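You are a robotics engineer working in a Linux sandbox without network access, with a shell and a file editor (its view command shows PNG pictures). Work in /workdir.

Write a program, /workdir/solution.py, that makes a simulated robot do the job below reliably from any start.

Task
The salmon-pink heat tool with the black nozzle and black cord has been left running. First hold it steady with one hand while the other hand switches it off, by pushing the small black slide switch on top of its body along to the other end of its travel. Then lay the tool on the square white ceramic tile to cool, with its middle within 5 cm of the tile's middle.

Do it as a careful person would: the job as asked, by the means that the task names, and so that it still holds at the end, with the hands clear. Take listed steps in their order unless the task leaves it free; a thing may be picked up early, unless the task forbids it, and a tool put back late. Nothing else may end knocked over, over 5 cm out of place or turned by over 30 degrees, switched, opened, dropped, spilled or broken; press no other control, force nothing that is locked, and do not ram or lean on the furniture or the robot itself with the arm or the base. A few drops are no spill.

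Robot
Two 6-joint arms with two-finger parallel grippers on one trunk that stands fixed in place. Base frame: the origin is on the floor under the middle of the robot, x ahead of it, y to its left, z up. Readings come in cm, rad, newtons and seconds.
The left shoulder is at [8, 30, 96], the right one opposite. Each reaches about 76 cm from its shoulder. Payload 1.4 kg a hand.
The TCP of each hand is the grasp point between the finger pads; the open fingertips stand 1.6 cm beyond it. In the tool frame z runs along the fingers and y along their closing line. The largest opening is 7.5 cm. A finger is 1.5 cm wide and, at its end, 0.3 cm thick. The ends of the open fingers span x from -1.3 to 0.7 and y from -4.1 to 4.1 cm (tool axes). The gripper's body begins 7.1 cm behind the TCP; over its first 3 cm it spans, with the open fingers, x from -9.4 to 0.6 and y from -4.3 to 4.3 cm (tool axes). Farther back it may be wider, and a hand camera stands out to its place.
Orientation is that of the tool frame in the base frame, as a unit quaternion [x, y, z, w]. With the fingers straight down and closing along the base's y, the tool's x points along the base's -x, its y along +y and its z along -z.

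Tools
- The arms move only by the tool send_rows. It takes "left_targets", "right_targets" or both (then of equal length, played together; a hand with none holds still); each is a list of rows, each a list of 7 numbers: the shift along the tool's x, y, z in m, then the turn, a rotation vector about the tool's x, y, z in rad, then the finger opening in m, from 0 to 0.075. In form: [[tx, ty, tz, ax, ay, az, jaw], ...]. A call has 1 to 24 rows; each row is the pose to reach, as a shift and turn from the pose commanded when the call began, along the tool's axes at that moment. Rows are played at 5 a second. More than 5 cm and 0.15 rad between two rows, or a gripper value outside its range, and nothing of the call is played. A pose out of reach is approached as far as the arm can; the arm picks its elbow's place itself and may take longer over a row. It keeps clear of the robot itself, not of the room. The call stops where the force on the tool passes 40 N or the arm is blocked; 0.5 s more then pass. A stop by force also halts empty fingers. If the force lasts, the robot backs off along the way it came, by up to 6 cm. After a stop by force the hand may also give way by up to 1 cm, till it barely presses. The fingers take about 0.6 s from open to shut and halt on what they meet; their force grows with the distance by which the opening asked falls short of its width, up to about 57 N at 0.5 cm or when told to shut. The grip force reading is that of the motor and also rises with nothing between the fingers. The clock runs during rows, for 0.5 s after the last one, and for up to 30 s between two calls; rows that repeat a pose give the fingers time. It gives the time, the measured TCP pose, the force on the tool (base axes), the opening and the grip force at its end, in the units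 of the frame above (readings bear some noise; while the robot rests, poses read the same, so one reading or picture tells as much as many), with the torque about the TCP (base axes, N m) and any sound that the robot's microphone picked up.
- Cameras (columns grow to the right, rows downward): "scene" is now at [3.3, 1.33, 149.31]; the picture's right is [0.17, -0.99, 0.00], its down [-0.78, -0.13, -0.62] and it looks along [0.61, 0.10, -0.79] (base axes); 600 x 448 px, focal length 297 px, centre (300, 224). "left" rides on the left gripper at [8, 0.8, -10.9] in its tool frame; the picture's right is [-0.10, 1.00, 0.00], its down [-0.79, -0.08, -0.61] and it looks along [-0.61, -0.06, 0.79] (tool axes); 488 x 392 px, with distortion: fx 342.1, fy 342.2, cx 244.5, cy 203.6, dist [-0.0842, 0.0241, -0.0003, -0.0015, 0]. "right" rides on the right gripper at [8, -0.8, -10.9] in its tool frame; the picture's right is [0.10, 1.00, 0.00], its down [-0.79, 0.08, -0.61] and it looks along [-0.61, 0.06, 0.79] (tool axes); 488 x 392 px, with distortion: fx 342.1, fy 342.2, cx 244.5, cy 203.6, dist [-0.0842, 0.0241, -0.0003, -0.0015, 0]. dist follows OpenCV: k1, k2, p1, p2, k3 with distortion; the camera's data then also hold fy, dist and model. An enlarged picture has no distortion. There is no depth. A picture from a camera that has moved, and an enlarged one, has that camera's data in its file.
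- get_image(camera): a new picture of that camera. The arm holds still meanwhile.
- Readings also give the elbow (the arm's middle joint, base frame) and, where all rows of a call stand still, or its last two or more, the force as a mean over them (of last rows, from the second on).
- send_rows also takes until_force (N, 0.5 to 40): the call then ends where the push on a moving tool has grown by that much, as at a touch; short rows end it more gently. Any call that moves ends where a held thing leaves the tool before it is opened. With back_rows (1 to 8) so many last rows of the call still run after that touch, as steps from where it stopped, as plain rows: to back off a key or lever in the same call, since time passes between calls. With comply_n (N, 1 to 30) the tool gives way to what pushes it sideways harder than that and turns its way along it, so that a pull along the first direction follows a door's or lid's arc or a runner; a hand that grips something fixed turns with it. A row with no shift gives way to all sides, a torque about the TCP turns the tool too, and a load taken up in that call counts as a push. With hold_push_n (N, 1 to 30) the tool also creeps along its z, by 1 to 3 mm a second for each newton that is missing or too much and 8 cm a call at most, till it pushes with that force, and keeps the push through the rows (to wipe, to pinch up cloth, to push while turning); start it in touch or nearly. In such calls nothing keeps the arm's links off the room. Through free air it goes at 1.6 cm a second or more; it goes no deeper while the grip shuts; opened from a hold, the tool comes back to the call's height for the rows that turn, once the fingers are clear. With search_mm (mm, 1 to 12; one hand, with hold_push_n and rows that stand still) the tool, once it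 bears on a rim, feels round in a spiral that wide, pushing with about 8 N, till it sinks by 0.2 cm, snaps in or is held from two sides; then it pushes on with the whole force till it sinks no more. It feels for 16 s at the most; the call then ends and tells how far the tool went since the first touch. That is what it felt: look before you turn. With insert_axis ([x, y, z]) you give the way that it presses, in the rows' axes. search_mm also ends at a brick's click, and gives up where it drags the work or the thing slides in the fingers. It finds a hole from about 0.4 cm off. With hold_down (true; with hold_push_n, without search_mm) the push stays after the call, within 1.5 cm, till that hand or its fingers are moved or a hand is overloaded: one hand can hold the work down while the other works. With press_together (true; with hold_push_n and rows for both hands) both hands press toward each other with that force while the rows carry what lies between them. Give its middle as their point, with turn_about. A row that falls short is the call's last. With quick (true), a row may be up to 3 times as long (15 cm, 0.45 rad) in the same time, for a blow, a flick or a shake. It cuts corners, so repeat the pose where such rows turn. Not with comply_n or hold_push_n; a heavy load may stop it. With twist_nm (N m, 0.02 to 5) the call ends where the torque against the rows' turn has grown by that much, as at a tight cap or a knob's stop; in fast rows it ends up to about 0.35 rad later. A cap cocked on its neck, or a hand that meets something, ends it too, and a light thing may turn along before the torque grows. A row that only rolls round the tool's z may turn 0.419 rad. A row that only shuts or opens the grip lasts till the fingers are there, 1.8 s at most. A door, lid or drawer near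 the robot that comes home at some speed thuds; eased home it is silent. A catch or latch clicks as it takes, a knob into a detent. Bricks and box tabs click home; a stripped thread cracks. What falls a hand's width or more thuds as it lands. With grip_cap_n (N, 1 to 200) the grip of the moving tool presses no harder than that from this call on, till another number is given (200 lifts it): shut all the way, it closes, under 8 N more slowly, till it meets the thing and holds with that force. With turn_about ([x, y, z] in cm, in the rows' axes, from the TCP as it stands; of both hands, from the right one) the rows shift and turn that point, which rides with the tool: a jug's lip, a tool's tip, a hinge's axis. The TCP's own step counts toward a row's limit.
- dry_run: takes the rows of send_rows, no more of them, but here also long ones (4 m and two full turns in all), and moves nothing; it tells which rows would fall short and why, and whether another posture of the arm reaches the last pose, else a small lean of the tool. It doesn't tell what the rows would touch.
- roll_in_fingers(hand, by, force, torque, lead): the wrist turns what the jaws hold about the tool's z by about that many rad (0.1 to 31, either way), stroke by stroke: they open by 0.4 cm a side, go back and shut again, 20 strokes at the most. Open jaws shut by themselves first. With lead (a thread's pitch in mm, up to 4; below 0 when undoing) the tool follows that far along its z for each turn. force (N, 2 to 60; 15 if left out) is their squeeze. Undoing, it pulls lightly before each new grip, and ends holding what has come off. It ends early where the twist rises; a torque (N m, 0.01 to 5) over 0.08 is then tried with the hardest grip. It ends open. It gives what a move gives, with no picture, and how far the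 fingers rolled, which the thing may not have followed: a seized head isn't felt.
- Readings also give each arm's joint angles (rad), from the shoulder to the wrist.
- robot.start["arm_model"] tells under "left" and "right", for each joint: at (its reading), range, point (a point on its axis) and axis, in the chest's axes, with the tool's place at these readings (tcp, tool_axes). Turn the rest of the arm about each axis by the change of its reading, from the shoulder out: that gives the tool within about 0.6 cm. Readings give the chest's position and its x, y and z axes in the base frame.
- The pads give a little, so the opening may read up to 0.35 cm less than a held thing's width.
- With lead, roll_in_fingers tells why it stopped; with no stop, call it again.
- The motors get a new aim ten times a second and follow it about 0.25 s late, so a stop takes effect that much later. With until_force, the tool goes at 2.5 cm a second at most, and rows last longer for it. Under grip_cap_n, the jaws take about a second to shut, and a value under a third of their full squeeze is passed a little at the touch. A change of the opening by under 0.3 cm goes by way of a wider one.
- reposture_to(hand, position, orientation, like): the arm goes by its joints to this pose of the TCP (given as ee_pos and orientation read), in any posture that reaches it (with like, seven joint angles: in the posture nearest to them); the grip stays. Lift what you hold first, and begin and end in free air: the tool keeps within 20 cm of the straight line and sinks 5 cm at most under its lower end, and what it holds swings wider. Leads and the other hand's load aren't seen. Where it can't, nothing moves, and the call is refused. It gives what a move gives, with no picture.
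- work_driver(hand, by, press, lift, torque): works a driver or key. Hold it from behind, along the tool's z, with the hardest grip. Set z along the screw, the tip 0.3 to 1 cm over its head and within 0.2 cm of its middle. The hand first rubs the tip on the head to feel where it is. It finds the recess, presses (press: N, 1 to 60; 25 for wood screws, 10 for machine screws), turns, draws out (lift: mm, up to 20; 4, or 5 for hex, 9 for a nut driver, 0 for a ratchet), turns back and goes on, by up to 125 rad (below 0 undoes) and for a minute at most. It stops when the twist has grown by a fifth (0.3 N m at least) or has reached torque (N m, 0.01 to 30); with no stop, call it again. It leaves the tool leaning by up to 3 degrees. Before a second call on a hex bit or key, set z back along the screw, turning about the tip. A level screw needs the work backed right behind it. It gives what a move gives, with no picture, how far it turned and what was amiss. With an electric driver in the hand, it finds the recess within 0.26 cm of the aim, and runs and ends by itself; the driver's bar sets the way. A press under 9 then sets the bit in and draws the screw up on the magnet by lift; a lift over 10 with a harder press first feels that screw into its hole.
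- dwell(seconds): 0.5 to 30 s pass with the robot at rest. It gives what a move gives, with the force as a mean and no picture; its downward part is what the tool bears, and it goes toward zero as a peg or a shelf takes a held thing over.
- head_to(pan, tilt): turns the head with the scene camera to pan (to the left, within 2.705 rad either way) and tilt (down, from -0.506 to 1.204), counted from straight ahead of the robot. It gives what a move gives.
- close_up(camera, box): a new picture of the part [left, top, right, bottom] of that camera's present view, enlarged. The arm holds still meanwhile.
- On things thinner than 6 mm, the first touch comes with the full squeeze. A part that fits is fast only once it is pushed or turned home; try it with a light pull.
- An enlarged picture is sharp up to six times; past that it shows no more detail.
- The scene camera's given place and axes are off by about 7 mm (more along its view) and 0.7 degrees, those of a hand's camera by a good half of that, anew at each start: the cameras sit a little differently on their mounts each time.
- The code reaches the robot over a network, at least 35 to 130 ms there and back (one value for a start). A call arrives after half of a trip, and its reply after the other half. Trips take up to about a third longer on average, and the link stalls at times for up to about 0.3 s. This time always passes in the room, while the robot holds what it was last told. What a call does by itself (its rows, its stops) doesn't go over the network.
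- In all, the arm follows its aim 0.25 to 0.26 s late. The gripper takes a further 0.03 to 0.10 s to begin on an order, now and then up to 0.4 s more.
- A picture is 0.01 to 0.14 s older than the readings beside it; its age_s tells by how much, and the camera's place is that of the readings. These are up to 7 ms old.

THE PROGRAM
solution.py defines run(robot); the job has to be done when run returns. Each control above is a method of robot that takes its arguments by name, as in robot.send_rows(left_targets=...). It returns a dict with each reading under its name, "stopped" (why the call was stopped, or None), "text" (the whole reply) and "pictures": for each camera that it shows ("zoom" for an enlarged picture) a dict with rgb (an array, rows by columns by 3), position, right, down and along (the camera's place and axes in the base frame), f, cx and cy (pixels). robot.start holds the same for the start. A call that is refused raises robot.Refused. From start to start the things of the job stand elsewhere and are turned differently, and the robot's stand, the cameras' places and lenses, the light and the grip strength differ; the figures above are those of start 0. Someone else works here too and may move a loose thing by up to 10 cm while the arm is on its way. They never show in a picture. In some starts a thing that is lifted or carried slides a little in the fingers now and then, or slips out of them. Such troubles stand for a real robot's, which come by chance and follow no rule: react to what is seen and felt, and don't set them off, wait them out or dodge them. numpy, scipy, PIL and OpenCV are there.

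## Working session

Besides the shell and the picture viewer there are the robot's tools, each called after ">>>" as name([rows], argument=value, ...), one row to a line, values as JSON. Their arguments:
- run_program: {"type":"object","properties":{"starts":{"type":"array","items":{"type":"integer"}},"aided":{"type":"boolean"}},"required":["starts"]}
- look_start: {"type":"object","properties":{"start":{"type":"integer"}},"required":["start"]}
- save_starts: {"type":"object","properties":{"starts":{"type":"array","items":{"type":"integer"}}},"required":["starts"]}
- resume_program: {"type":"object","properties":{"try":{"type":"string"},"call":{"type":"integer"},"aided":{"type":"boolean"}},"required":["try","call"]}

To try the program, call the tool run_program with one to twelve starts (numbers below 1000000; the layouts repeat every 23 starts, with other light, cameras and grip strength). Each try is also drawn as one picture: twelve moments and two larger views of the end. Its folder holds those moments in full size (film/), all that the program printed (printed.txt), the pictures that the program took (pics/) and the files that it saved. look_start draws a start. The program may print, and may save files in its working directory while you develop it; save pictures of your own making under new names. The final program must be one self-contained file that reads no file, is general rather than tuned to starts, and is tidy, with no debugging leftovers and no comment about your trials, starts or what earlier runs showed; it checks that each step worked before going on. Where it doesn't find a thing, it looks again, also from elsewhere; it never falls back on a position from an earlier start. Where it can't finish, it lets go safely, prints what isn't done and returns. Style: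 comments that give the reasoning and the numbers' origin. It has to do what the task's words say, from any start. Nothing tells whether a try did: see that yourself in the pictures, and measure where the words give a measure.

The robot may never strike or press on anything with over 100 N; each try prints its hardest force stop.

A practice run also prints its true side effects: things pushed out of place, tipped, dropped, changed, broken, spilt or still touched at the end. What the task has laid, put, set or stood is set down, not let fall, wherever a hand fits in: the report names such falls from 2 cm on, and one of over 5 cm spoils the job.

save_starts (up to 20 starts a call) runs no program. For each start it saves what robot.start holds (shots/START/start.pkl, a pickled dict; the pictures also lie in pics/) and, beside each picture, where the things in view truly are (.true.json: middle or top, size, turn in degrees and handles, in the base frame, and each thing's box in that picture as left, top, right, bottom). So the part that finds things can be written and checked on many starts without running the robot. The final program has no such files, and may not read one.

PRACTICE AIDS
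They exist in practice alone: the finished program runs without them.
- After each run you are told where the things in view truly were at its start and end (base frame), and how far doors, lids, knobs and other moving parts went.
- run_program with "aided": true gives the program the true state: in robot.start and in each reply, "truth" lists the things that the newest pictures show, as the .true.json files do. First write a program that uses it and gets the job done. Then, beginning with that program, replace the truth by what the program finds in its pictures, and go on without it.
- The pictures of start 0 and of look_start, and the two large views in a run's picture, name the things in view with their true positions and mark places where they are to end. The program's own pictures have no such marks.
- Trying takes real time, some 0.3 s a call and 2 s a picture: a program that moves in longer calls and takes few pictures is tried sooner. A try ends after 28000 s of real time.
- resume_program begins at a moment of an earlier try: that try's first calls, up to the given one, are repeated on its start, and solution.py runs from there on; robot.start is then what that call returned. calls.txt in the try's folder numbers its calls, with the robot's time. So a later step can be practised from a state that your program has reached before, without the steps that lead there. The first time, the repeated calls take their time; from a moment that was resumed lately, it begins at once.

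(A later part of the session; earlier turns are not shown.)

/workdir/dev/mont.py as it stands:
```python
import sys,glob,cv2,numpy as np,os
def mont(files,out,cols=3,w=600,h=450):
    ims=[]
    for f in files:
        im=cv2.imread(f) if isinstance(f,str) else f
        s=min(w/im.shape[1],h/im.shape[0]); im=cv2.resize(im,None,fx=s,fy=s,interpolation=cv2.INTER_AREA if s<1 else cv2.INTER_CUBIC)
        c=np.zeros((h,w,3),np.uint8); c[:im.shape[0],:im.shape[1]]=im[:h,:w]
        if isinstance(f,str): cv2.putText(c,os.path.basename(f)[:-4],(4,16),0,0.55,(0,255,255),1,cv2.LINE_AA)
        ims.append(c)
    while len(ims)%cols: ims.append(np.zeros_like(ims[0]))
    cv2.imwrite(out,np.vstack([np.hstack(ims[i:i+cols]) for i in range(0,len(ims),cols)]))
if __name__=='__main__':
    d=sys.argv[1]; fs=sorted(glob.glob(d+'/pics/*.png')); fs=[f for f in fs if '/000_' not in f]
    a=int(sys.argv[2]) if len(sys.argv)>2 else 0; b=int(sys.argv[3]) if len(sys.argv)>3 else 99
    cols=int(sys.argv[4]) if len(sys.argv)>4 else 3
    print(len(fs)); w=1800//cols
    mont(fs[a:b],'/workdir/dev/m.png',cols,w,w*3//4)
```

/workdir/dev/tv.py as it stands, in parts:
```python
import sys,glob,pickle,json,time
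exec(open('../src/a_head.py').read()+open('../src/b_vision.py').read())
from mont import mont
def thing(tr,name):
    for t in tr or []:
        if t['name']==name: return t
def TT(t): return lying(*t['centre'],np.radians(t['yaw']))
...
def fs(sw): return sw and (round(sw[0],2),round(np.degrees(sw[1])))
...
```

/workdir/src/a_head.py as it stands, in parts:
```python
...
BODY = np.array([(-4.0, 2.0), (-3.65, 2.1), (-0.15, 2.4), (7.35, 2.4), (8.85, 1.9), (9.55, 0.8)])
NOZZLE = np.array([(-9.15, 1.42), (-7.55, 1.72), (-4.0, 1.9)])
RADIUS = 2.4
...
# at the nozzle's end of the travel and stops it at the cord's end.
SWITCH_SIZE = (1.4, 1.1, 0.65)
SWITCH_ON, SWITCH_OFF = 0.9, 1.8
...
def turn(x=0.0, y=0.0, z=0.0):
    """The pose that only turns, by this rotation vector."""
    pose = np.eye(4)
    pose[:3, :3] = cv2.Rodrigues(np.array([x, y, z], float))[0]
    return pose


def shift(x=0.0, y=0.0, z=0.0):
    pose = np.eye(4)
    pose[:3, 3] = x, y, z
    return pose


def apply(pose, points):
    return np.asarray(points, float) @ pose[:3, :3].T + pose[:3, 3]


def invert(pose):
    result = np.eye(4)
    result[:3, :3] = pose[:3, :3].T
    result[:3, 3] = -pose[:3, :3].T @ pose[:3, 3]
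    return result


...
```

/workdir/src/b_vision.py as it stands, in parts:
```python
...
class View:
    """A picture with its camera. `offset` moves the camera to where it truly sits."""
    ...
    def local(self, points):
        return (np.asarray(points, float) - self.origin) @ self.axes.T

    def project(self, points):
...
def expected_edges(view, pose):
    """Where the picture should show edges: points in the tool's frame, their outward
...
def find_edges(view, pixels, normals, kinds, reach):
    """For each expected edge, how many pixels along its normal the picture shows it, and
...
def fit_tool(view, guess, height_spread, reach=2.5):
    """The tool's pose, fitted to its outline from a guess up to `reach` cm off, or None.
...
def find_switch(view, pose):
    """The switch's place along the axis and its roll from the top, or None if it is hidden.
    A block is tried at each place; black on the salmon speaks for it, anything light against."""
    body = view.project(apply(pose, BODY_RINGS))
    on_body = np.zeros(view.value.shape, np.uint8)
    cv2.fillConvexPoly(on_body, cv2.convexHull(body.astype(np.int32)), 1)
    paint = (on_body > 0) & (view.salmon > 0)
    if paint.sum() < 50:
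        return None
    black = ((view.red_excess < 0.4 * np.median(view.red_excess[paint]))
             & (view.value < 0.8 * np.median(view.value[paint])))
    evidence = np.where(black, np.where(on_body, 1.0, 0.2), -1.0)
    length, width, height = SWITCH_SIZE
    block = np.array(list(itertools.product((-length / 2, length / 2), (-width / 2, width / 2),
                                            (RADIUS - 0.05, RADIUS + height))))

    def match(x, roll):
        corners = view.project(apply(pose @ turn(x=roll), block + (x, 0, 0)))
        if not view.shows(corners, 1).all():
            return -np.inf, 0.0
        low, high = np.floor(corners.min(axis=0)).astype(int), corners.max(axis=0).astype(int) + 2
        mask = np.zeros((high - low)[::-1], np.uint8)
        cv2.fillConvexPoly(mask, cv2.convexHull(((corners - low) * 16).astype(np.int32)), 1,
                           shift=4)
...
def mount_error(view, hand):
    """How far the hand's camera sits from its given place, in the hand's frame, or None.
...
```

View /workdir/dev/m.png

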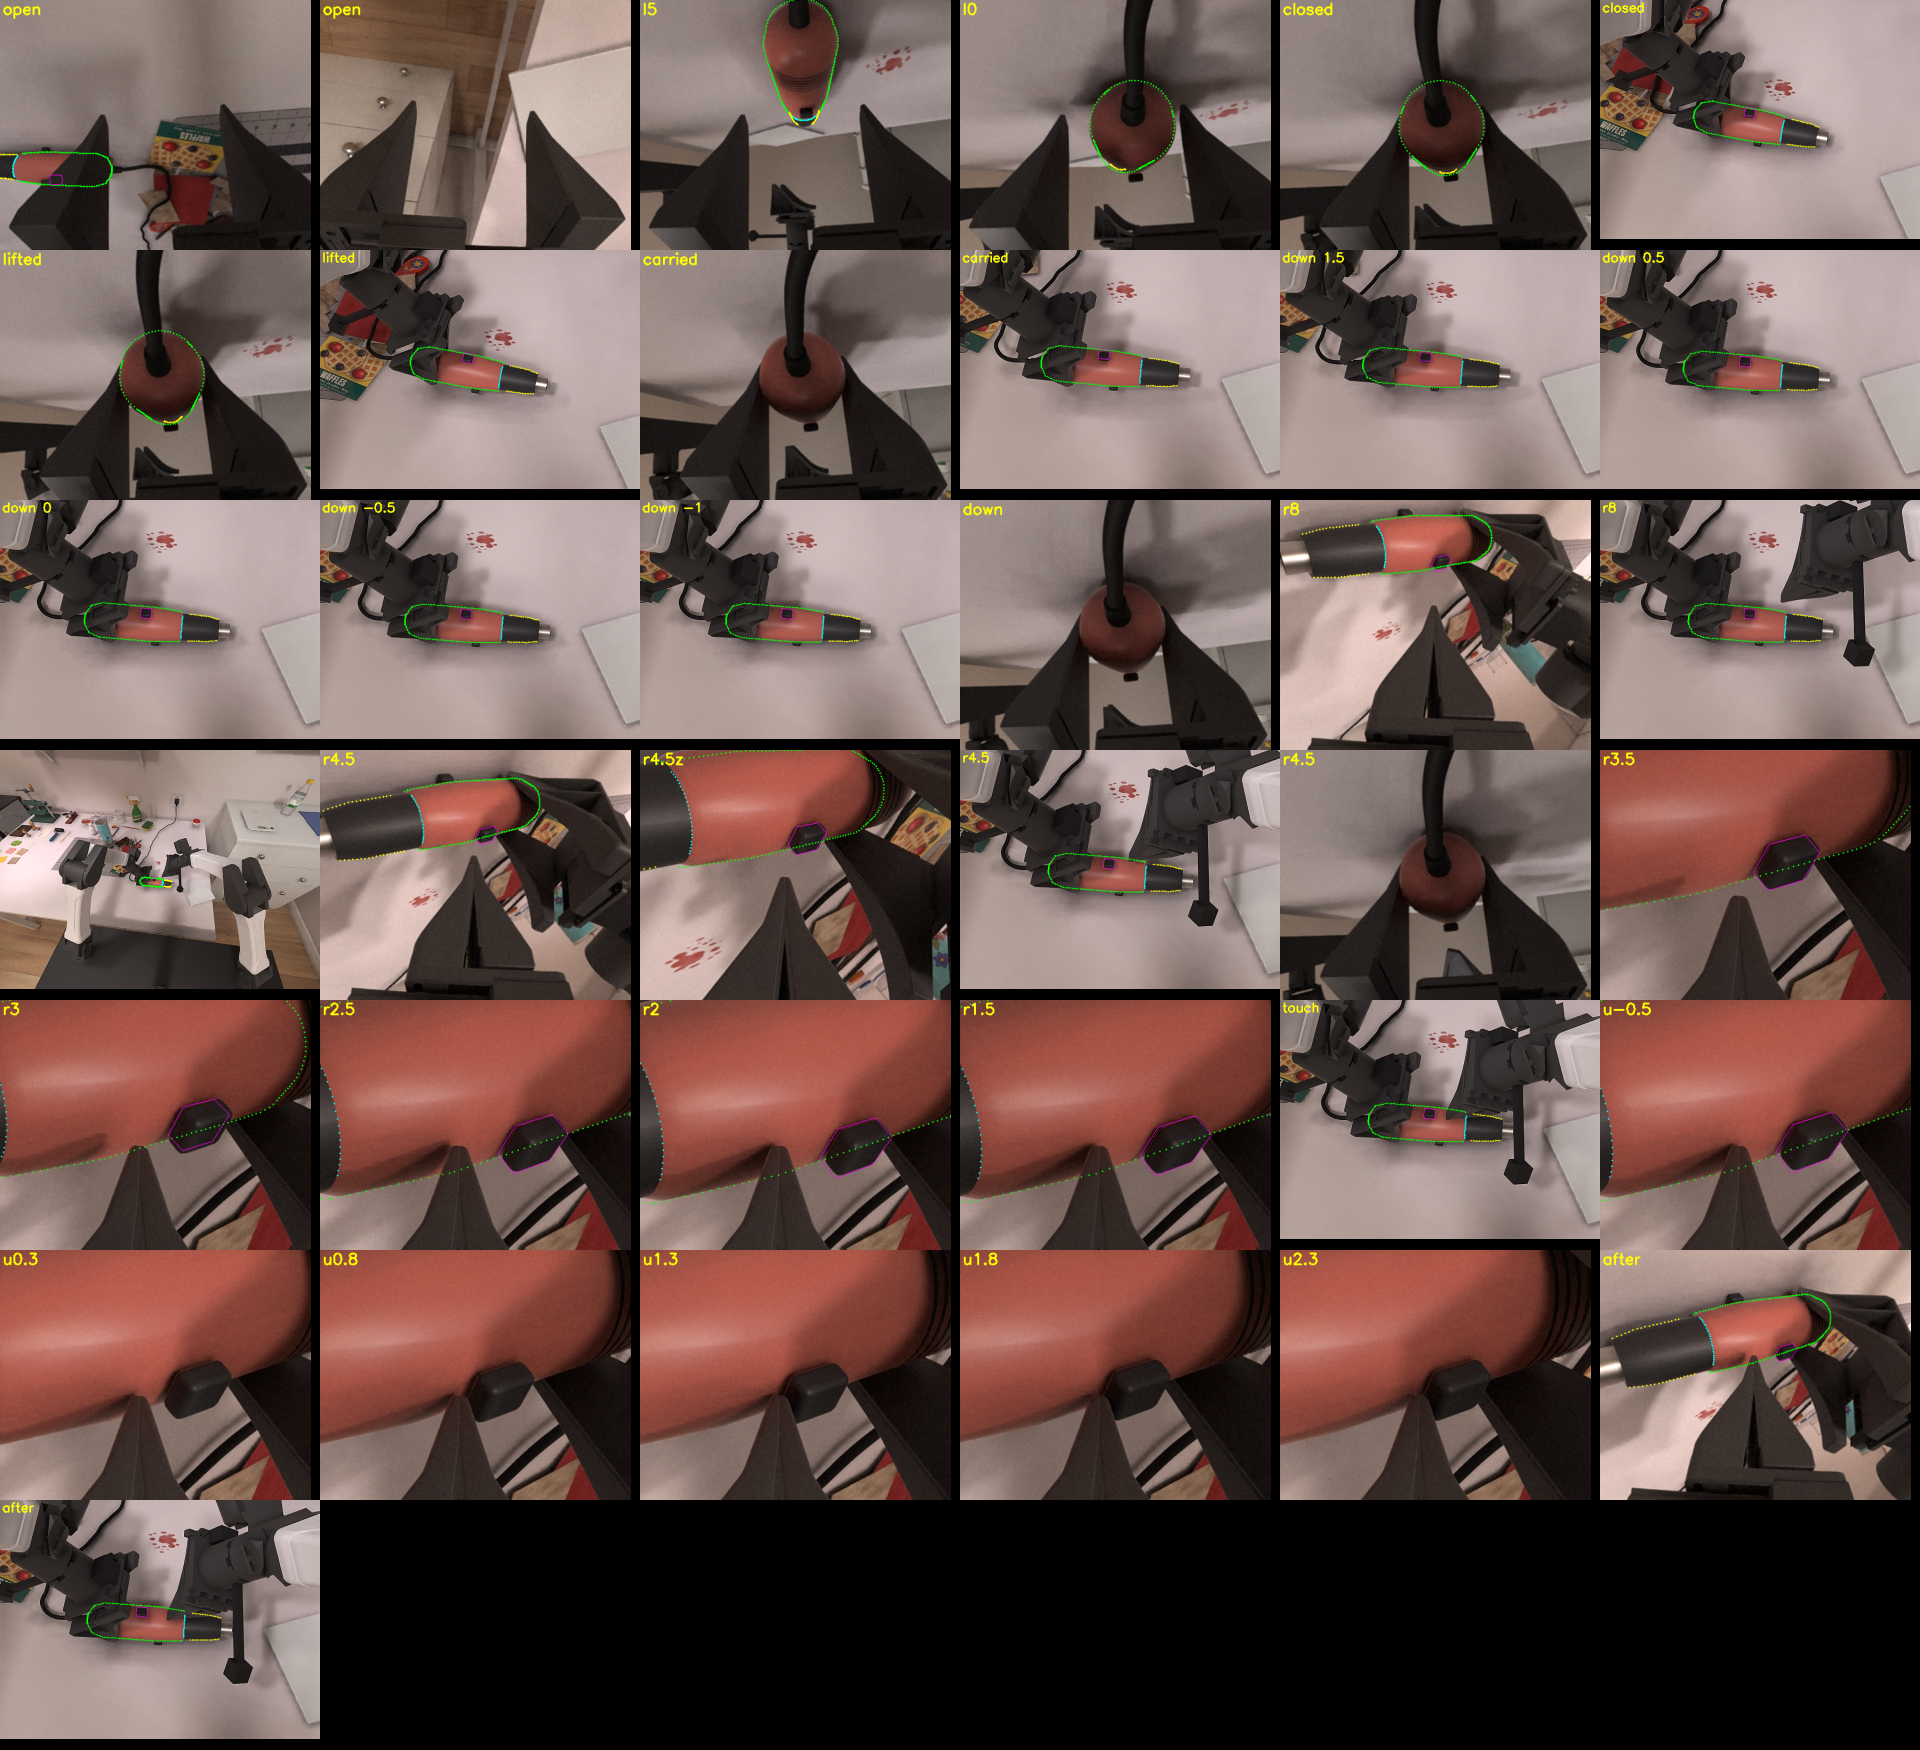

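```bash
cd /workdir/dev && cat > t6.py <<'EOF'
from tv import *
for i in range(23):
    s=pickle.load(open(f'../shots/{i}/start.pkl','rb')); th=json.load(open(f'../shots/{i}/pics/000_scene.true.json'))['things']
    t=thing(th,'craft heat tool'); k=thing(th,'drying tile')
    print(i,t['centre'],t['yaw'],'tile',k['top'],k['yaw'],'chest',s.get('chest position'),s.get('head pan, tilt'), [(x['name'][:8],x.get('centre',x.get('top'))[:2]) for x in th if x['name'] not in('craft heat tool','drying tile','heat tool switch')][:3])
print([k for k in s if k!='pictures'])
print(s['arm_model']['left'])
log=pickle.load(open('../runs/005_start17/log.pkl','rb'))
print(log[-1]['last'])
print({k:v for k,v in log[-1]['pic'].items() if k!='rgb'})
EOF
python3 t6.py; grep -h -i -A3 "reach" ../runs/00[34]*/printed.txt | head -20
```

```text
0 [63.8, 14.6, 78.5] 82.0 tile [62.1, -8.9, 76.7] 38.0 chest [-0.01, -0.01, 96.0] [0.166, 0.908] [('printed ', [64.3, 38.0]), ('pale pap', [68.2, 33.8]), ('kraft pa', [69.0, 34.0])]
1 [54.2, 18.4, 78.4] 35.0 tile [69.3, -4.4, 76.7] 93.0 chest [0.01, -0.01, 96.0] [0.368, 0.764] [('printed ', [59.3, 38.0]), ('pale pap', [63.2, 33.8]), ('kraft pa', [64.0, 34.0])]
2 [55.4, 8.7, 78.4] 0.0 tile [54.3, -9.1, 76.7] 72.0 chest [-0.01, 0.01, 95.98] [0.288, 0.969] [('ceramic ', [54.3, -9.1]), ('printed ', [64.3, 38.0]), ('pale pap', [68.2, 33.8])]
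3 [56.5, 14.1, 78.4] -1.0 tile [63.8, -12.5, 76.7] -32.0 chest [0.02, -0.01, 95.99] [-0.145, 0.798] [('printed ', [59.3, 38.0]), ('pale pap', [63.2, 33.8]), ('kraft pa', [64.0, 34.0])]
4 [51.8, 17.1, 78.4] -160.0 tile [44.9, -6.8, 76.7] -16.0 chest [-0.01, -0.02, 95.98] [0.295, 0.89] [('printed ', [54.3, 33.0]), ('pale pap', [58.2, 28.8]), ('kraft pa', [59.0, 29.0])]
5 [57.5, 20.2, 78.4] -1.0 tile [49.4, -6.7, 76.7] 172.0 chest [-0.0, -0.01, 96.0] [-0.195, 0.946] [('printed ', [59.3, 43.0]), ('ceramic ', [49.4, -6.7]), ('pale pap', [63.2, 38.8])]
6 [65.7, 14.0, 78.5] 122.0 tile [67.6, -9.2, 76.7] -147.0 chest [-0.0, 0.0, 95.99] [0.143, 0.649] [('printed ', [59.3, 38.0]), ('pale pap', [63.2, 33.8]), ('kraft pa', [64.0, 34.0])]
7 [59.5, 16.0, 78.4] 49.0 tile [59.0, -10.1, 76.7] 111.0 chest [-0.0, 0.01, 96.01] [0.257, 0.74] [('printed ', [64.3, 38.0]), ('ceramic ', [59.0, -10.1]), ('pale pap', [68.2, 33.8])]
8 [57.2, 8.0, 78.4] 77.0 tile [51.7, -16.0, 76.7] -123.0 chest [0.0, -0.02, 95.99] [0.021, 0.899] [('ceramic ', [51.7, -16.0]), ('printed ', [59.3, 33.0]), ('pale pap', [63.2, 28.8])]
9 [59.8, 17.2, 78.4] 31.0 tile [48.1, -11.4, 76.7] -120.0 chest [0.0, -0.02, 96.0] [-0.03, 1.08] [('ceramic ', [48.1, -11.4]), ('printed ', [59.3, 38.0]), ('pale pap', [63.2, 33.8])]
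10 [45.3, 1.3, 78.4] -95.0 tile [59.0, -14.6, 76.7] 168.0 chest [-0.02, 0.01, 95.99] [-0.229, 1.007] [('printed ', [54.3, 33.0]), ('pale pap', [58.2, 28.8]), ('kraft pa', [59.0, 29.0])]
11 [62.0, 10.3, 78.5] 131.0 tile [58.0, -12.9, 76.7] -112.0 chest [-0.0, 0.0, 96.0] [0.237, 0.909] [('printed ', [59.3, 33.0]), ('pale pap', [63.2, 28.8]), ('kraft pa', [64.0, 29.0])]
12 [57.0, 24.3, 78.4] -18.0 tile [67.8, -3.3, 76.7] -13.0 chest [0.01, -0.0, 96.0] [0.293, 0.859] [('printed ', [59.3, 43.0]), ('pale pap', [63.2, 38.8]), ('kraft pa', [64.0, 39.0])]
13 [62.7, 8.2, 78.4] -178.0 tile [49.4, -14.7, 76.7] 176.0 chest [0.0, -0.01, 96.01] [0.209, 1.025] [('printed ', [54.3, 33.0]), ('ceramic ', [49.4, -14.7]), ('pale pap', [58.2, 28.8])]
14 [46.2, 14.7, 78.4] 166.0 tile [52.0, -8.9, 76.7] 166.0 chest [-0.0, -0.02, 96.0] [0.058, 0.962] [('printed ', [54.3, 33.0]), ('pale pap', [58.2, 28.8]), ('kraft pa', [59.0, 29.0])]
15 [53.3, 13.8, 78.4] -173.0 tile [67.5, -8.2, 76.7] -170.0 chest [-0.0, 0.01, 95.99] [-0.248, 1.051] [('printed ', [59.3, 33.0]), ('pale pap', [63.2, 28.8]), ('kraft pa', [64.0, 29.0])]
16 [56.1, 25.0, 78.4] -45.0 tile [66.9, 3.5, 76.7] 149.0 chest [-0.01, -0.01, 96.01] [0.291, 0.967] [('printed ', [59.3, 43.0]), ('pale pap', [63.2, 38.8]), ('kraft pa', [64.0, 39.0])]
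17 [54.0, 11.8, 78.4] 83.0 tile [44.8, -16.8, 76.7] -155.0 chest [0.01, 0.01, 95.99] [0.127, 0.932] [('ceramic ', [44.8, -16.8]), ('printed ', [54.3, 33.0]), ('pale pap', [58.2, 28.8])]
18 [53.1, 21.4, 78.4] -178.0 tile [57.3, -13.0, 76.7] -81.0 chest [-0.01, -0.01, 96.01] [0.211, 1.107] [('printed ', [59.3, 38.0]), ('pale pap', [63.2, 33.8]), ('ceramic ', [57.3, -13.0])]
19 [61.4, 15.9, 78.4] -79.0 tile [57.3, -7.5, 76.7] 141.0 chest [-0.0, 0.0, 96.0] [0.145, 0.967] [('printed ', [59.3, 38.0]), ('pale pap', [63.2, 33.8]), ('kraft pa', [64.0, 34.0])]
20 [54.7, 14.8, 78.4] 58.0 tile [56.6, -15.1, 76.7] 92.0 chest [-0.01, 0.01, 96.01] [0.215, 1.035] [('printed ', [59.3, 33.0]), ('ceramic ', [56.6, -15.1]), ('pale pap', [63.2, 28.8])]
21 [54.7, 15.2, 78.4] 32.0 tile [51.6, -11.5, 76.7] 128.0 chest [-0.01, 0.0, 95.98] [-0.225, 1.096] [('printed ', [59.3, 33.0]), ('ceramic ', [51.6, -11.5]), ('pale pap', [63.2, 28.8])]
22 [64.5, 14.5, 78.5] 141.0 tile [48.2, -9.8, 76.7] 169.0 chest [-0.01, -0.0, 95.98] [0.098, 1.014] [('printed ', [59.3, 38.0]), ('ceramic ', [48.2, -9.8]), ('pale pap', [63.2, 33.8])]
['stopped', 'text', 'time_s', 'left_ee_pos', 'left_orientation', 'left_wrist_force', 'left_moment', 'left_width', 'left_gripper_force', 'left_joint angles', 'left_elbow', 'right_ee_pos', 'right_orientation', 'right_wrist_force', 'right_moment', 'right_width', 'right_gripper_force', 'right_joint angles', 'right_elbow', 'chest position', 'chest axes', 'head pan, tilt', 'arm_model']
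{'at': [0.00541, 0.46722, 0.0, 1.6263, 1.04877, 1.56923, -0.00541], 'range': [[-2.58309, 3.01942], [-1.53589, 2.05949], [0.0, 0.0], [0.03491, 3.05433], [-1.53589, 1.53589], [0.03491, 3.10669], [-2.05949, 2.05949]], 'point': [[6.0, 30.0, -4.09], [8.0, 29.99, 0.0], [8.0, 29.99, 0.0], [19.89, 29.92, 23.57], [44.11, 29.79, 16.54], [48.06, 29.77, 9.13], [44.11, 29.79, 5.61]], 'axis': [[0.0, 0.0, -1.0], [0.0054, 1.0, 0.0], [0.0, 0.0, 0.0], [0.0054, 1.0, 0.0], [0.0054, 1.0, 0.0], [1.0, -0.0054, -0.0007], [0.0007, 0.0016, 1.0]], 'slides': [False, False, False, False, False, False, False], 'tcp': [39.7, 29.81, -7.49], 'tool_axes': [[-0.9999, 0.0108, 0.0007], [0.0108, 0.9999, -0.0016], [-0.0007, -0.0016, -1.0]]}
{'stopped': None, 'text': "time_s: 38.9\nleft_ee_pos: [46.11, 14.48, 78.08]\nleft_orientation: [0.663, 0.669, -0.236, 0.238]\nleft_wrist_force: [-0.9, 1.9, 2.2]\nleft_moment: [0.14, 0.12, -0.07]\nleft_width: 4.8\nleft_gripper_force: 58.2\nleft_joint angles: [0.208, 0.714, 0.0, 1.73, 0.525, 0.906, -1.295]\nleft_elbow: [24.91, 26.01, 116.01]\nright_ee_pos: [45.55, 5.46, 83.27]\nright_orientation: [-0.057, 0.933, 0.337, 0.115]\nright_wrist_force: [4.6, 2.5, -1.2]\nright_moment: [-0.02, -0.05, -0.08]\nright_width: 0.0\nright_gripper_force: 45.0\nright_joint angles: [0.548, 0.813, 0.0, 1.456, 0.297, 1.098, 0.569]\nright_elbow: [24.1, -19.0, 114.1]\nright joints allow a turn about the tool's z of: [1.396, -2.618]\nchest position: [0.01, 0.01, 95.99]\nchest axes: [[1.0, 0.0, 0.0], [0.0, 1.0, 0.0], [0.0, 0.0, 1.0]]\nhead pan, tilt: [0.127, 0.932]", 'time_s': 38.9, 'left_ee_pos': [46.11, 14.48, 78.08], 'left_orientation': [0.663, 0.669, -0.236, 0.238], 'left_wrist_force': [-0.9, 1.9, 2.2], 'left_moment': [0.14, 0.12, -0.07], 'left_width': 4.8, 'left_gripper_force': 58.2, 'left_joint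 angles': [0.208, 0.714, 0.0, 1.73, 0.525, 0.906, -1.295], 'left_elbow': [24.91, 26.01, 116.01], 'right_ee_pos': [45.55, 5.46, 83.27], 'right_orientation': [-0.057, 0.933, 0.337, 0.115], 'right_wrist_force': [4.6, 2.5, -1.2], 'right_moment': [-0.02, -0.05, -0.08], 'right_width': 0.0, 'right_gripper_force': 45.0, 'right_joint angles': [0.548, 0.813, 0.0, 1.456, 0.297, 1.098, 0.569], 'right_elbow': [24.1, -19.0, 114.1], "right joints allow a turn about the tool's z of": [1.396, -2.618], 'chest position': [0.01, 0.01, 95.99], 'chest axes': [[1.0, 0.0, 0.0], [0.0, 1.0, 0.0], [0.0, 0.0, 1.0]], 'head pan, tilt': [0.127, 0.932]}
{'position': array([  3.2 ,   1.  , 149.11]), 'right': array([ 0.1268, -0.9919,  0.    ]), 'down': array([-0.7961, -0.1018, -0.5966]), 'along': array([ 0.5918,  0.0757, -0.8025]), 'f': 1105.1, 'cx': 325.6, 'cy': 128.0, 'age_s': 0.022}
{'stopped': None, 'text': 'left hand would fall short: row 1, 2 (row 1: joint 4 at its end (1 is at the shoulder); short by 7.6 cm and 0.0 rad; no clear posture reaches the last pose from here)', 'left hand would fall short': 'row 1, 2 (row 1: joint 4 at its end (1 is at the shoulder); short by 7.6 cm and 0.0 rad; no clear posture reaches the last pose from here)', 'truth': [{'name': 'craft heat tool', 'centre': [63.8, 14.6, 78.5], 'size': [21.4, 4.8, 4.8], 'yaw': 82.0, 'tilt': 2, 'foot_top_z': [76.0, 81.0]}, {'name': 'drying tile', 'top': [62.1, -8.9, 76.7], 'size': [13.0, 13.0], 'yaw': 38.0}, {'name': 'printed box card', 'centre': [64.3, 38.0, 76.2], 'size': [11.2, 8.8, 0.0], 'yaw': -108.0, 'tilt': 0, 'foot_top_z': [76.2, 76.2]}, {'name': 'pale paper offcut', 'centre': [68.2, 33.8, 76.0], 'corners': [[68.9, 34.8, 76.0], [68.1, 35.6, 76.0], [67.3, 32.6, 76.0], [68.4, 32.1, 76.0]], 'top_z': 76.0, 'own_corners': [[68.1, 35.6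, 76.0], [67.3, 32.6, 76.0], [68.4, 32.1, 76.0], [68.9, 34.8, 76.0]], 'lies_open': 1.0}, {'name': 'kraft paper offcut', 'centre': [69.0, 34.0, 76.0], 'corners': [[70.1, 35.6, 76.0], [68.3, 35.8, 76.0], [67.9, 32.5, 76.0], [69.8, 32.1, 76.0]], 'top_z': 76.0, 'own_corners': [[68.3, 35.8, 76.0], [67.9, 32.5, 76.0], [69.8, 32.1, 76.0], [70.1, 35.6, 76.0]], 'lies_open': 1.0}, {'name': 'ceramic drying tile', 'centre': [62.1, -8.9, 76.3], 'size': [15.0, 15.0, 0.7], 'yaw': 38.0, 'tilt': 0, 'foot_top_z': [76.0, 76.7]}, {'name': 'red painted card', 'centre': [77.7, 36.7, 77.0], 'size': [15.2, 10.7, 0.0], 'yaw': -4.0, 'tilt': 6, 'foot_top_z': [76.0, 78.0]}, {'name': 'dyed paper sheet', 'centre': [79.4, 32.3, 76.8], 'corners': [[85.0, 31.2, 77.2], [83.1, 36.1, 77.5], [73.8, 33.5, 76.5], [75.5, 28.4, 76.0]], 'top_z': 77.5, 'own_corners': [[73.8, 33.5, 76.5], [75.5, 28.4, 76.0], [85.0, 31.2, 77.2], [83.1, 36.1, 77.5]], 'lies_open': 1.0}], 'pictures': {}}
time_s: 3.0
left_ee_pos: [44.92, 24.7, 90.61]
left_orientation: [0.006, 0.997, 0.004, -0.083]
--
left hand out of reach, approached as far as the arm can: row 2 (row 2: joint 4 at its end (1 is at the shoulder); short by 1.1 cm and 0.017 rad)
right_ee_pos: [39.38, -30.08, 88.52]
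right_orientation: [0.0, 1.0, 0.003, -0.007]
right_wrist_force: [0.2, 0.2, -0.1]
```

```bash
cd /workdir/dev && cat > tv4.py <<'EOF'
from tv import *
log=pickle.load(open('../runs/005_start17/log.pkl','rb'))
mr=mount_error(View(log[1]['pic']),log[1]['R'])
ims=[]
def big(p,v,P,sw,k=2):
    im=cv2.resize(p['rgb'][:,:,::-1],None,fx=k,fy=k,interpolation=cv2.INTER_CUBIC)
    im=np.clip(255*(im/255.)**0.7,0,255).astype('u1')
    pts,n,kk=expected_edges(v,P)
    for q,j in zip((v.project(apply(P,pts))+.5)*k-.5,kk): cv2.circle(im,(int(round(q[0])),int(round(q[1]))),1,[(0,255,0),(255,255,0),(0,255,255)][j],-1)
    if sw:
        l,w,h=SWITCH_SIZE
        b=np.array(list(itertools.product((-l/2,l/2),(-w/2,w/2),(RADIUS-.05,RADIUS+h))))
        cv2.polylines(im,[cv2.convexHull(np.round((v.project(apply(P@turn(x=sw[1]),b+(sw[0],0,0)))+.5)*k-.5).astype(np.int32))],True,(255,0,255),1)
    return im
if __name__=='__main__':
  for e in log:
    t=thing(e['truth'],'craft heat tool')
    if t: T=TT(t)
    if e['tag'] in('r8','r4.5') and e['pic']['rgb'].shape[1]==488 and np.linalg.norm(e['pic']['position']-apply(e['R'],(8,-.8,-10.9)))<2:
        v=View(e['pic'],e['R'][:3,:3]@mr); P=fit_tool(v,T,1.5); ims.append(big(e['pic'],v,P,find_switch(v,P),3)[:700,:1300])
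  cv2.imwrite('m.png',np.vstack(ims))
EOF
python3 tv4.py
```

```text
(no output)
```

View /workdir/dev/m.png

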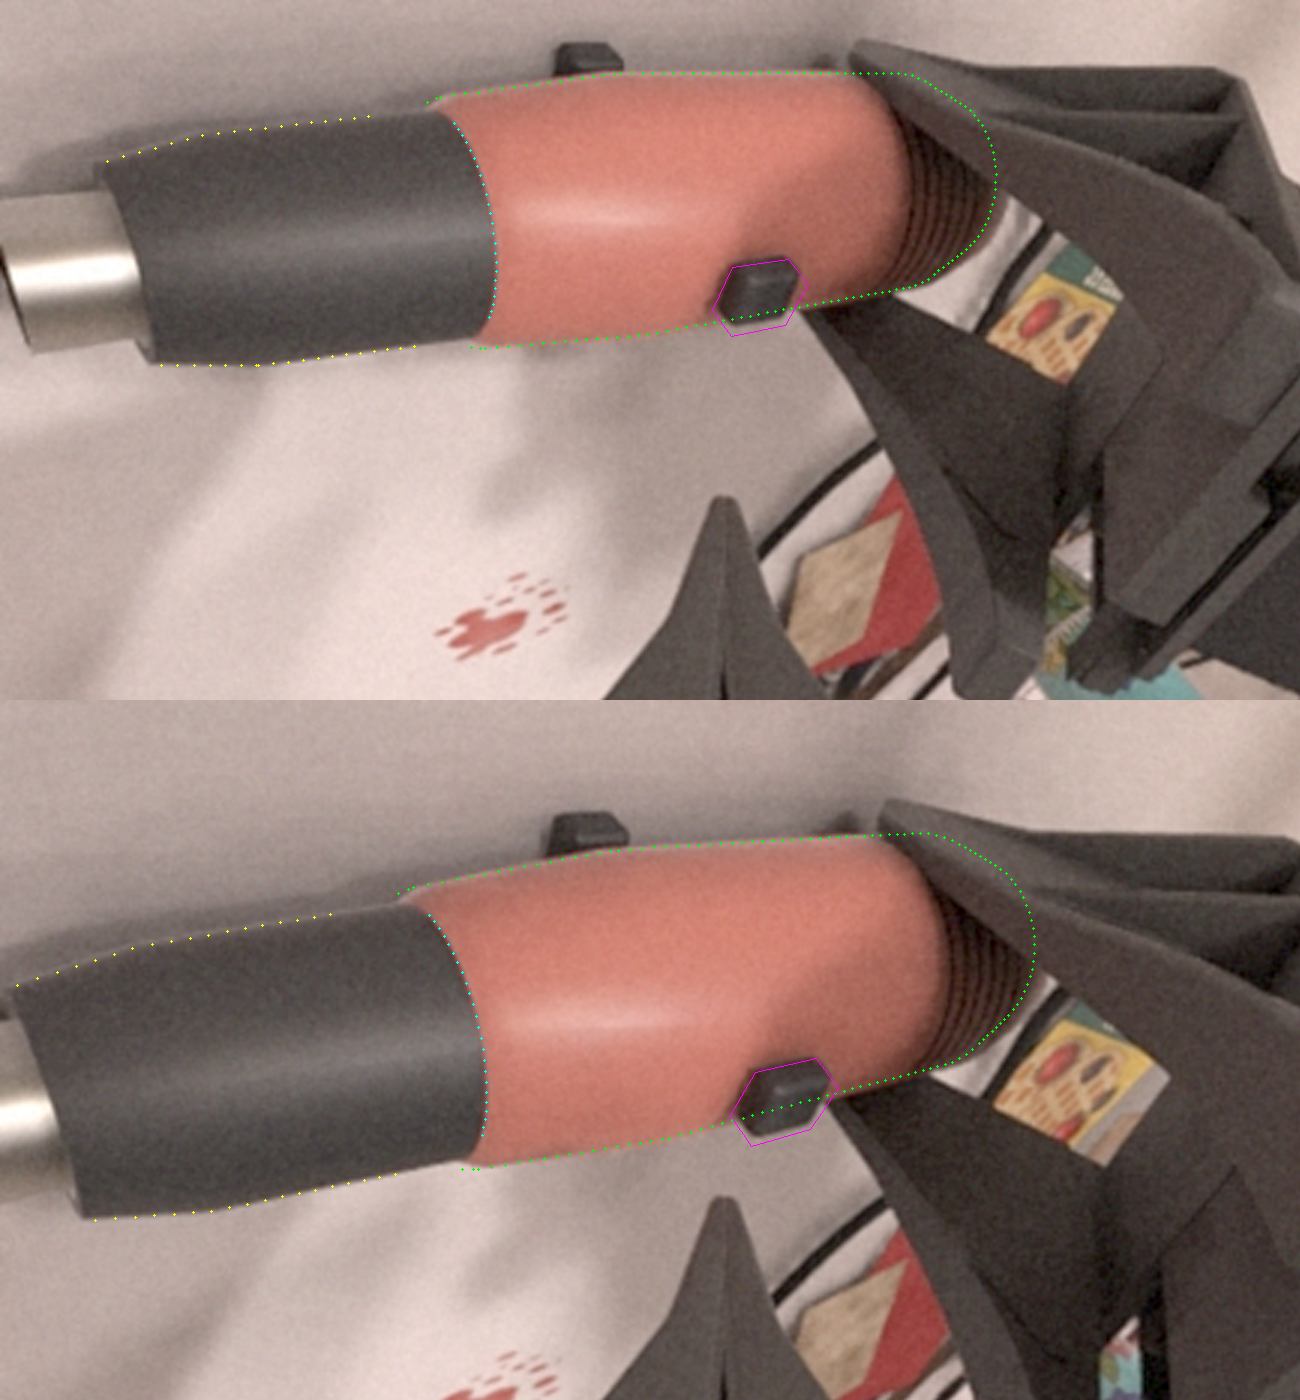

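```bash
cd /workdir/dev && cat > t7.py <<'EOF'
from tv import *
from scipy.optimize import least_squares
from scipy.sparse import lil_matrix
views=[]
for d in sorted(glob.glob('../runs/006_*')):
    log=pickle.load(open(d+'/log.pkl','rb')); L={e['tag']:e for e in log}
    T=TT(thing(L['startscene']['truth'],'craft heat tool'))
    m=mount_error(View(L['startleft']['pic']),L['startleft']['L'])
    views.append((d[12:]+'z',View(L['tool']['pic']),T,L['tool']['pic']))
    for tag in('hover','near'): views.append((d[12:]+tag,View(L[tag]['pic'],L[tag]['L'][:3,:3]@m),T,L[tag]['pic']))
log=pickle.load(open('../runs/005_start17/log.pkl','rb')); mr=mount_error(View(log[1]['pic']),log[1]['R'])
for e in log:
    t=thing(e['truth'],'craft heat tool')
    if t: T=TT(t)
    if e['tag'] in('r8','r4.5') and e['pic']['rgb'].shape[1]==488 and np.linalg.norm(e['pic']['position']-apply(e['R'],(8,-.8,-10.9)))<2:
        views.append((e['tag'],View(e['pic'],e['R'][:3,:3]@mr),T,e['pic']))
if __name__=='__main__':
    data=[]
    for n,v,T,_ in views:
        P=fit_tool(v,T,1.5)
        if P is None or np.linalg.norm(P[:3,3]-T[:3,3])>2.5: print('skip',n); continue
        pts,nor,k=expected_edges(v,P); w=apply(P,pts); px=v.project(w); size=v.local(w)[:,2]/v.f
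        f,ok=find_edges(v,px,nor,k,max(.25/np.median(size),3)); ok&=abs(f*size)<.3
        data.append((v.origin,v.rays((px+f[:,None]*nor)[ok]),k[ok],P,v.local(w)[ok,2]))
    XS=np.array([-4,-3.65,-2,-0.15,1.5,4,7.35,8.2,8.85,9.2,9.55]); R0=np.interp(XS,*BODY.T)
    XN=NOZZLE[:,0]; N0=NOZZLE[:,1]
    def res(p):
        r=p[:len(XS)]; rn=p[len(XS):len(XS)+3]; xr=p[14]; rr=p[15]; out=[]
        for i,(o,rays,k,P,dep) in enumerate(data):
            c=p[16+5*i:21+5*i]; Q=invert(shift(*c[:3])@P@turn(0,c[3],c[4])); O=apply(Q,o); Dn=rays@Q[:3,:3].T
            t=dep[:,None]+np.linspace(-3,3,121); X=O+t[...,None]*Dn[:,None]; rad=np.hypot(X[...,1],X[...,2]); x=X[...,0]
            sl=np.interp(x,(XS[1:]+XS[:-1])/2,np.diff(R0)/np.diff(XS))
            b=((rad-np.interp(x,XS,r))/np.hypot(1,sl)+5*np.maximum(x-9.55,0)+5*np.maximum(-4-x,0)).min(1)
            nz=(rad-np.interp(x,XN,rn)+5*np.maximum(-9.15-x,0)+5*np.maximum(x+4,0)).min(1)
            a=Dn[:,1]**2+Dn[:,2]**2; bb=O[1]*Dn[:,1]+O[2]*Dn[:,2]; cc=O[1]**2+O[2]**2-rr**2
            tt=(-bb-np.sqrt(np.maximum(bb*bb-a*cc,0)))/a; ring=(O[0]+tt*Dn[:,0]-xr)*np.sqrt(a)/np.linalg.norm(Dn,axis=1)
            out.append(np.choose(k,[b,ring,nz])); out.append(c*[.01,.01,.01,.1,.1])
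        out.append([30*(r[5]-2.4),30*(xr+4),3*(rr-rn[2]),3*(rr-r[0])]); out.append(.1*(r-R0))
        return np.concatenate(out)
    p0=np.r_[R0,N0,-4,2.0,np.zeros(5*len(data))]
    S=lil_matrix((len(res(p0)),len(p0)));S[:,:16]=1;j=0
    for i,dd in enumerate(data): n=len(dd[1])+5; S[j:j+n,16+5*i:21+5*i]=1; j+=n
    s=least_squares(res,p0,jac_sparsity=S,loss='cauchy',f_scale=.04,max_nfev=40,x_scale='jac')
    print(np.c_[XS,R0,s.x[:11]].round(2),s.x[11:16].round(2),np.median(abs(res(p0))),np.median(abs(s.fun)))
EOF
time python3 t7.py
```

```text
skip start16hover
[[-4.    2.    1.95]
 [-3.65  2.1   2.08]
 [-2.    2.24  2.26]
 [-0.15  2.4   2.4 ]
 [ 1.5   2.4   2.39]
 [ 4.    2.4   2.39]
 [ 7.35  2.4   2.38]
 [ 8.2   2.12  2.18]
 [ 8.85  1.9   1.92]
 [ 9.2   1.35  1.49]
 [ 9.55  0.8   0.74]] [ 1.42  1.72  1.87 -4.    1.95] 0.01350312434377754 0.009471998847790623
real	0m31.700s
user	0m31.300s
sys	0m0.367s
```

```bash
cd /workdir/dev && sed -i 's/^BODY = .*/BODY = np.array([(-4.0, 1.95), (-3.65, 2.08), (-2.0, 2.26), (-0.15, 2.4), (7.35, 2.4),\n                 (8.85, 1.95), (9.55, 0.8)])/; s/(-4.0, 1.9)\])/(-4.0, 1.87)])/' ../src/a_head.py && cat > t8.py <<'EOF'
from t7 import *
import tv
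ims=[]
for n,v,T,pic in views:
    P=fit_tool(v,T,1.5)
    if P is None: continue
    c=v.project(apply(P,(1,0,2.7))); s=v.f/v.local(apply(P,(1,0,2.7)))[2]; k=50/s
    M=np.array([[k,0,90-k*c[0]],[0,k,90-k*c[1]]]); im=cv2.warpAffine(pic['rgb'][:,:,::-1],M,(180,180),flags=cv2.INTER_CUBIC)
    im=np.clip(255*(im/255.)**0.6,0,255).astype('u1')
    sw=find_switch(v,P); x,roll=(1.0,sw[1] if sw else 0)
    l,w,h=SWITCH_SIZE
    b=np.array(list(itertools.product((-l/2,l/2),(-w/2,w/2),(RADIUS-.05,RADIUS+h))))
    cv2.polylines(im,[cv2.convexHull(np.round(v.project(apply(P@turn(x=roll),b+(x,0,0)))@M[:,:2].T+M[:,2]).astype(np.int32))],True,(255,0,255),1)
    eye=apply(invert(P),v.origin)-(1,0,2.7); 
    cv2.putText(im,f"{n} {fs(sw)}",(2,12),0,.45,(0,255,255),1); cv2.putText(im,f"{np.degrees(np.arcsin(eye[0]/np.linalg.norm(eye))):.0f}",(2,175),0,.45,(0,255,255),1)
    ims.append(im)
mont(ims,'m.png',9,200,200)
EOF
python3 t8.py
```

```text
(no output)
```

View /workdir/dev/m.png

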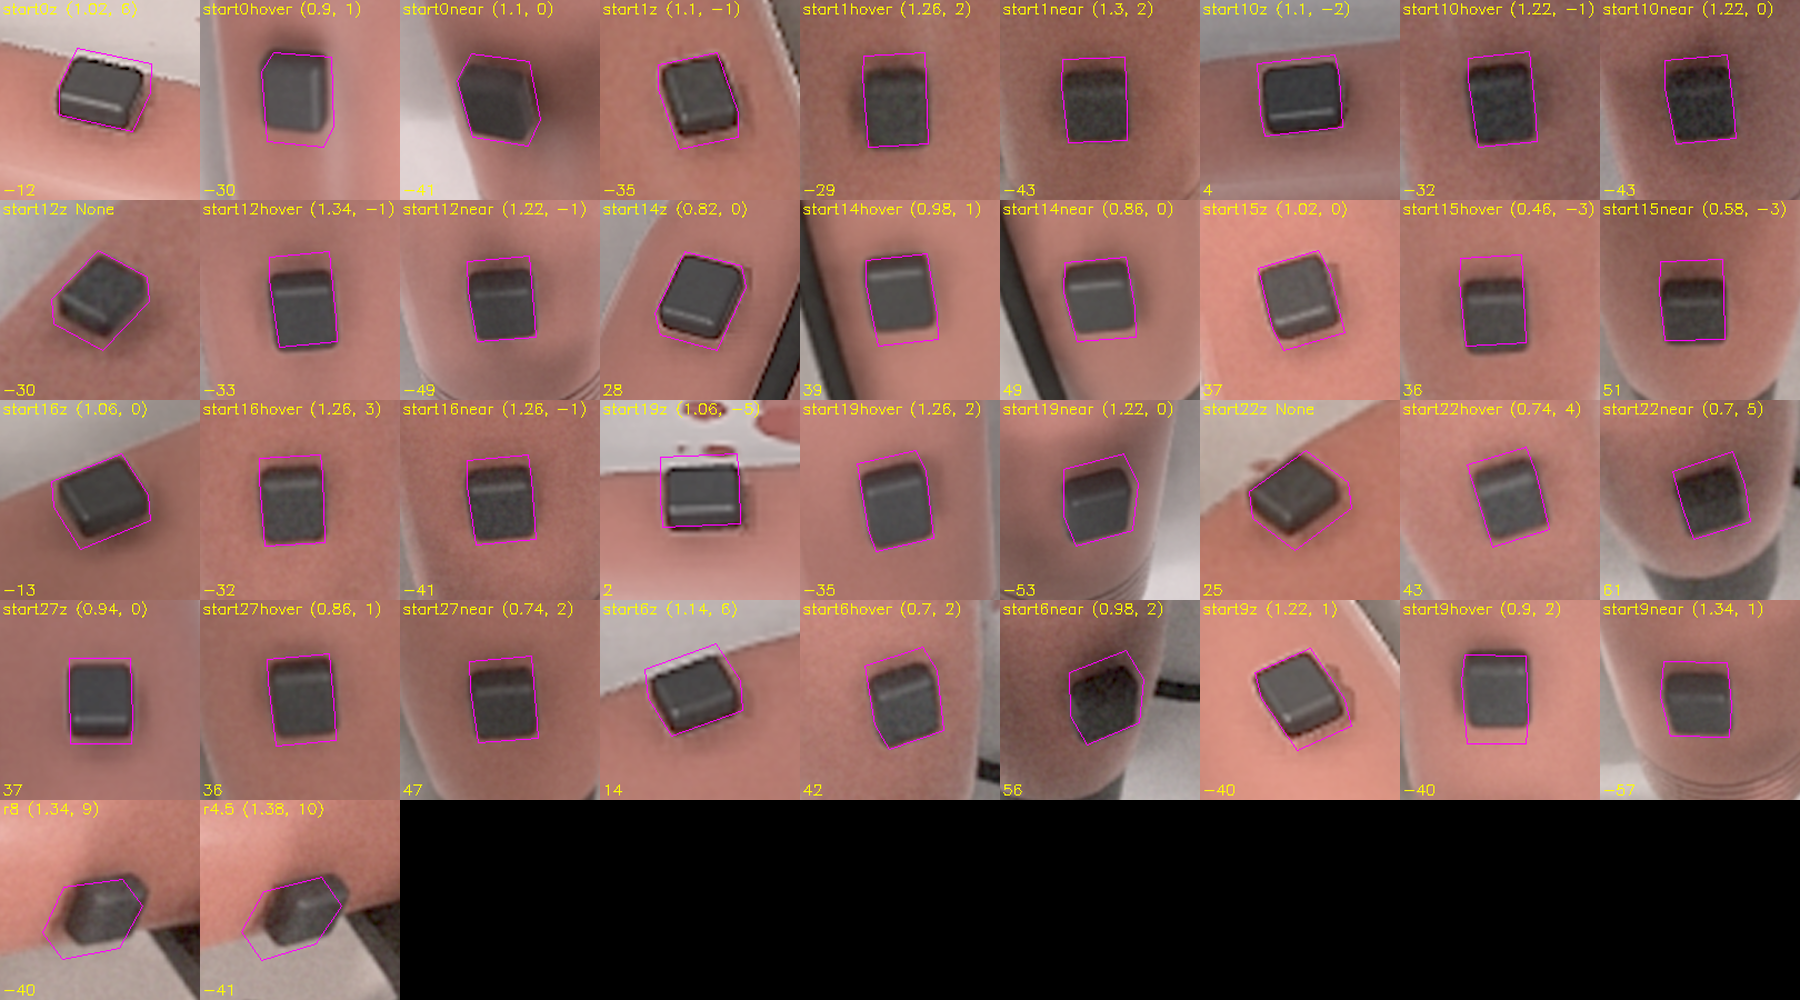

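```bash
cd /workdir/dev && python3 - <<'EOF'
s=open('../src/b_vision.py').read()
s=s.replace('''    black = ((view.red_excess < 0.4 * np.median(view.red_excess[paint]))
             & (view.value < 0.8 * np.median(view.value[paint])))
    evidence = np.where(black, np.where(on_body, 1.0, 0.2), -1.0)
    length, width, height = SWITCH_SIZE
    block = np.array(list(itertools.product((-length / 2, length / 2), (-width / 2, width / 2),
                                            (RADIUS - 0.05, RADIUS + height))))
''','''    black = ((view.red_excess < 0.5 * np.median(view.red_excess[paint]))
             & (view.value < 0.8 * np.median(view.value[paint])))
    evidence = np.where(black, np.where(on_body, 1.0, 0.4), -1.0)
    block = np.array(list(itertools.product(*SWITCH_BOX)))
''')
open('../src/b_vision.py','w').write(s)
s=open('../src/a_head.py').read()
s=s.replace('SWITCH_SIZE = (1.4, 1.1, 0.65)','SWITCH_BOX = ((-0.62, 0.62), (-0.5, 0.5), (2.55, 3.05))')
open('../src/a_head.py','w').write(s)
for f in('tv.py','tv4.py','t8.py'):
    s=open(f).read()
    s=s.replace('l,w,h=SWITCH_SIZE','pass').replace('(-l/2,l/2),(-w/2,w/2),(RADIUS-.05,RADIUS+h)','*SWITCH_BOX'); open(f,'w').write(s)
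EOF
cat > t9.py <<'EOF'
from t7 import *
import tv
F=[(n,v,fit_tool(v,T,1.5)) for n,v,T,_ in views]
for box in [((-.62,.62),(-.5,.5),(2.55,3.05)),((-.62,.62),(-.5,.5),(2.65,3.15)),((-.6,.6),(-.5,.5),(2.7,3.25))]:
    tv.SWITCH_BOX=box; A=[]
    for n,v,P in F:
        sw=find_switch(v,P); eye=apply(invert(P),v.origin)-(1,0,2.7)
        if sw is None: print('None',n); continue
        A.append((eye[0]/np.linalg.norm(eye[1:]),sw[0],n.endswith('z')))
    A=np.array(A); print(box,np.polyfit(A[:,0],A[:,1],1).round(2),A[:,1].std().round(2),A[A[:,2]>0,1].round(2),A[-2:,1].round(2))
EOF
python3 t9.py
```

```text
((-0.62, 0.62), (-0.5, 0.5), (2.55, 3.05)) [0.02 1.01] 0.12 [1.06 0.98 1.06 0.98 0.98 1.02 1.06 1.1  1.06 1.14 1.02 1.02] [1.14 1.06]
((-0.62, 0.62), (-0.5, 0.5), (2.65, 3.15)) [0.12 1.01] 0.15 [0.98 0.94 1.1  0.94 1.06 1.1  1.02 1.14 1.1  1.22 1.06 0.94] [1.02 0.98]
((-0.6, 0.6), (-0.5, 0.5), (2.7, 3.25)) [0.21 1.01] 0.22 [0.98 0.86 1.06 0.86 1.1  1.18 0.98 1.06 1.14 1.3  1.06 0.86] [0.94 0.86]
```

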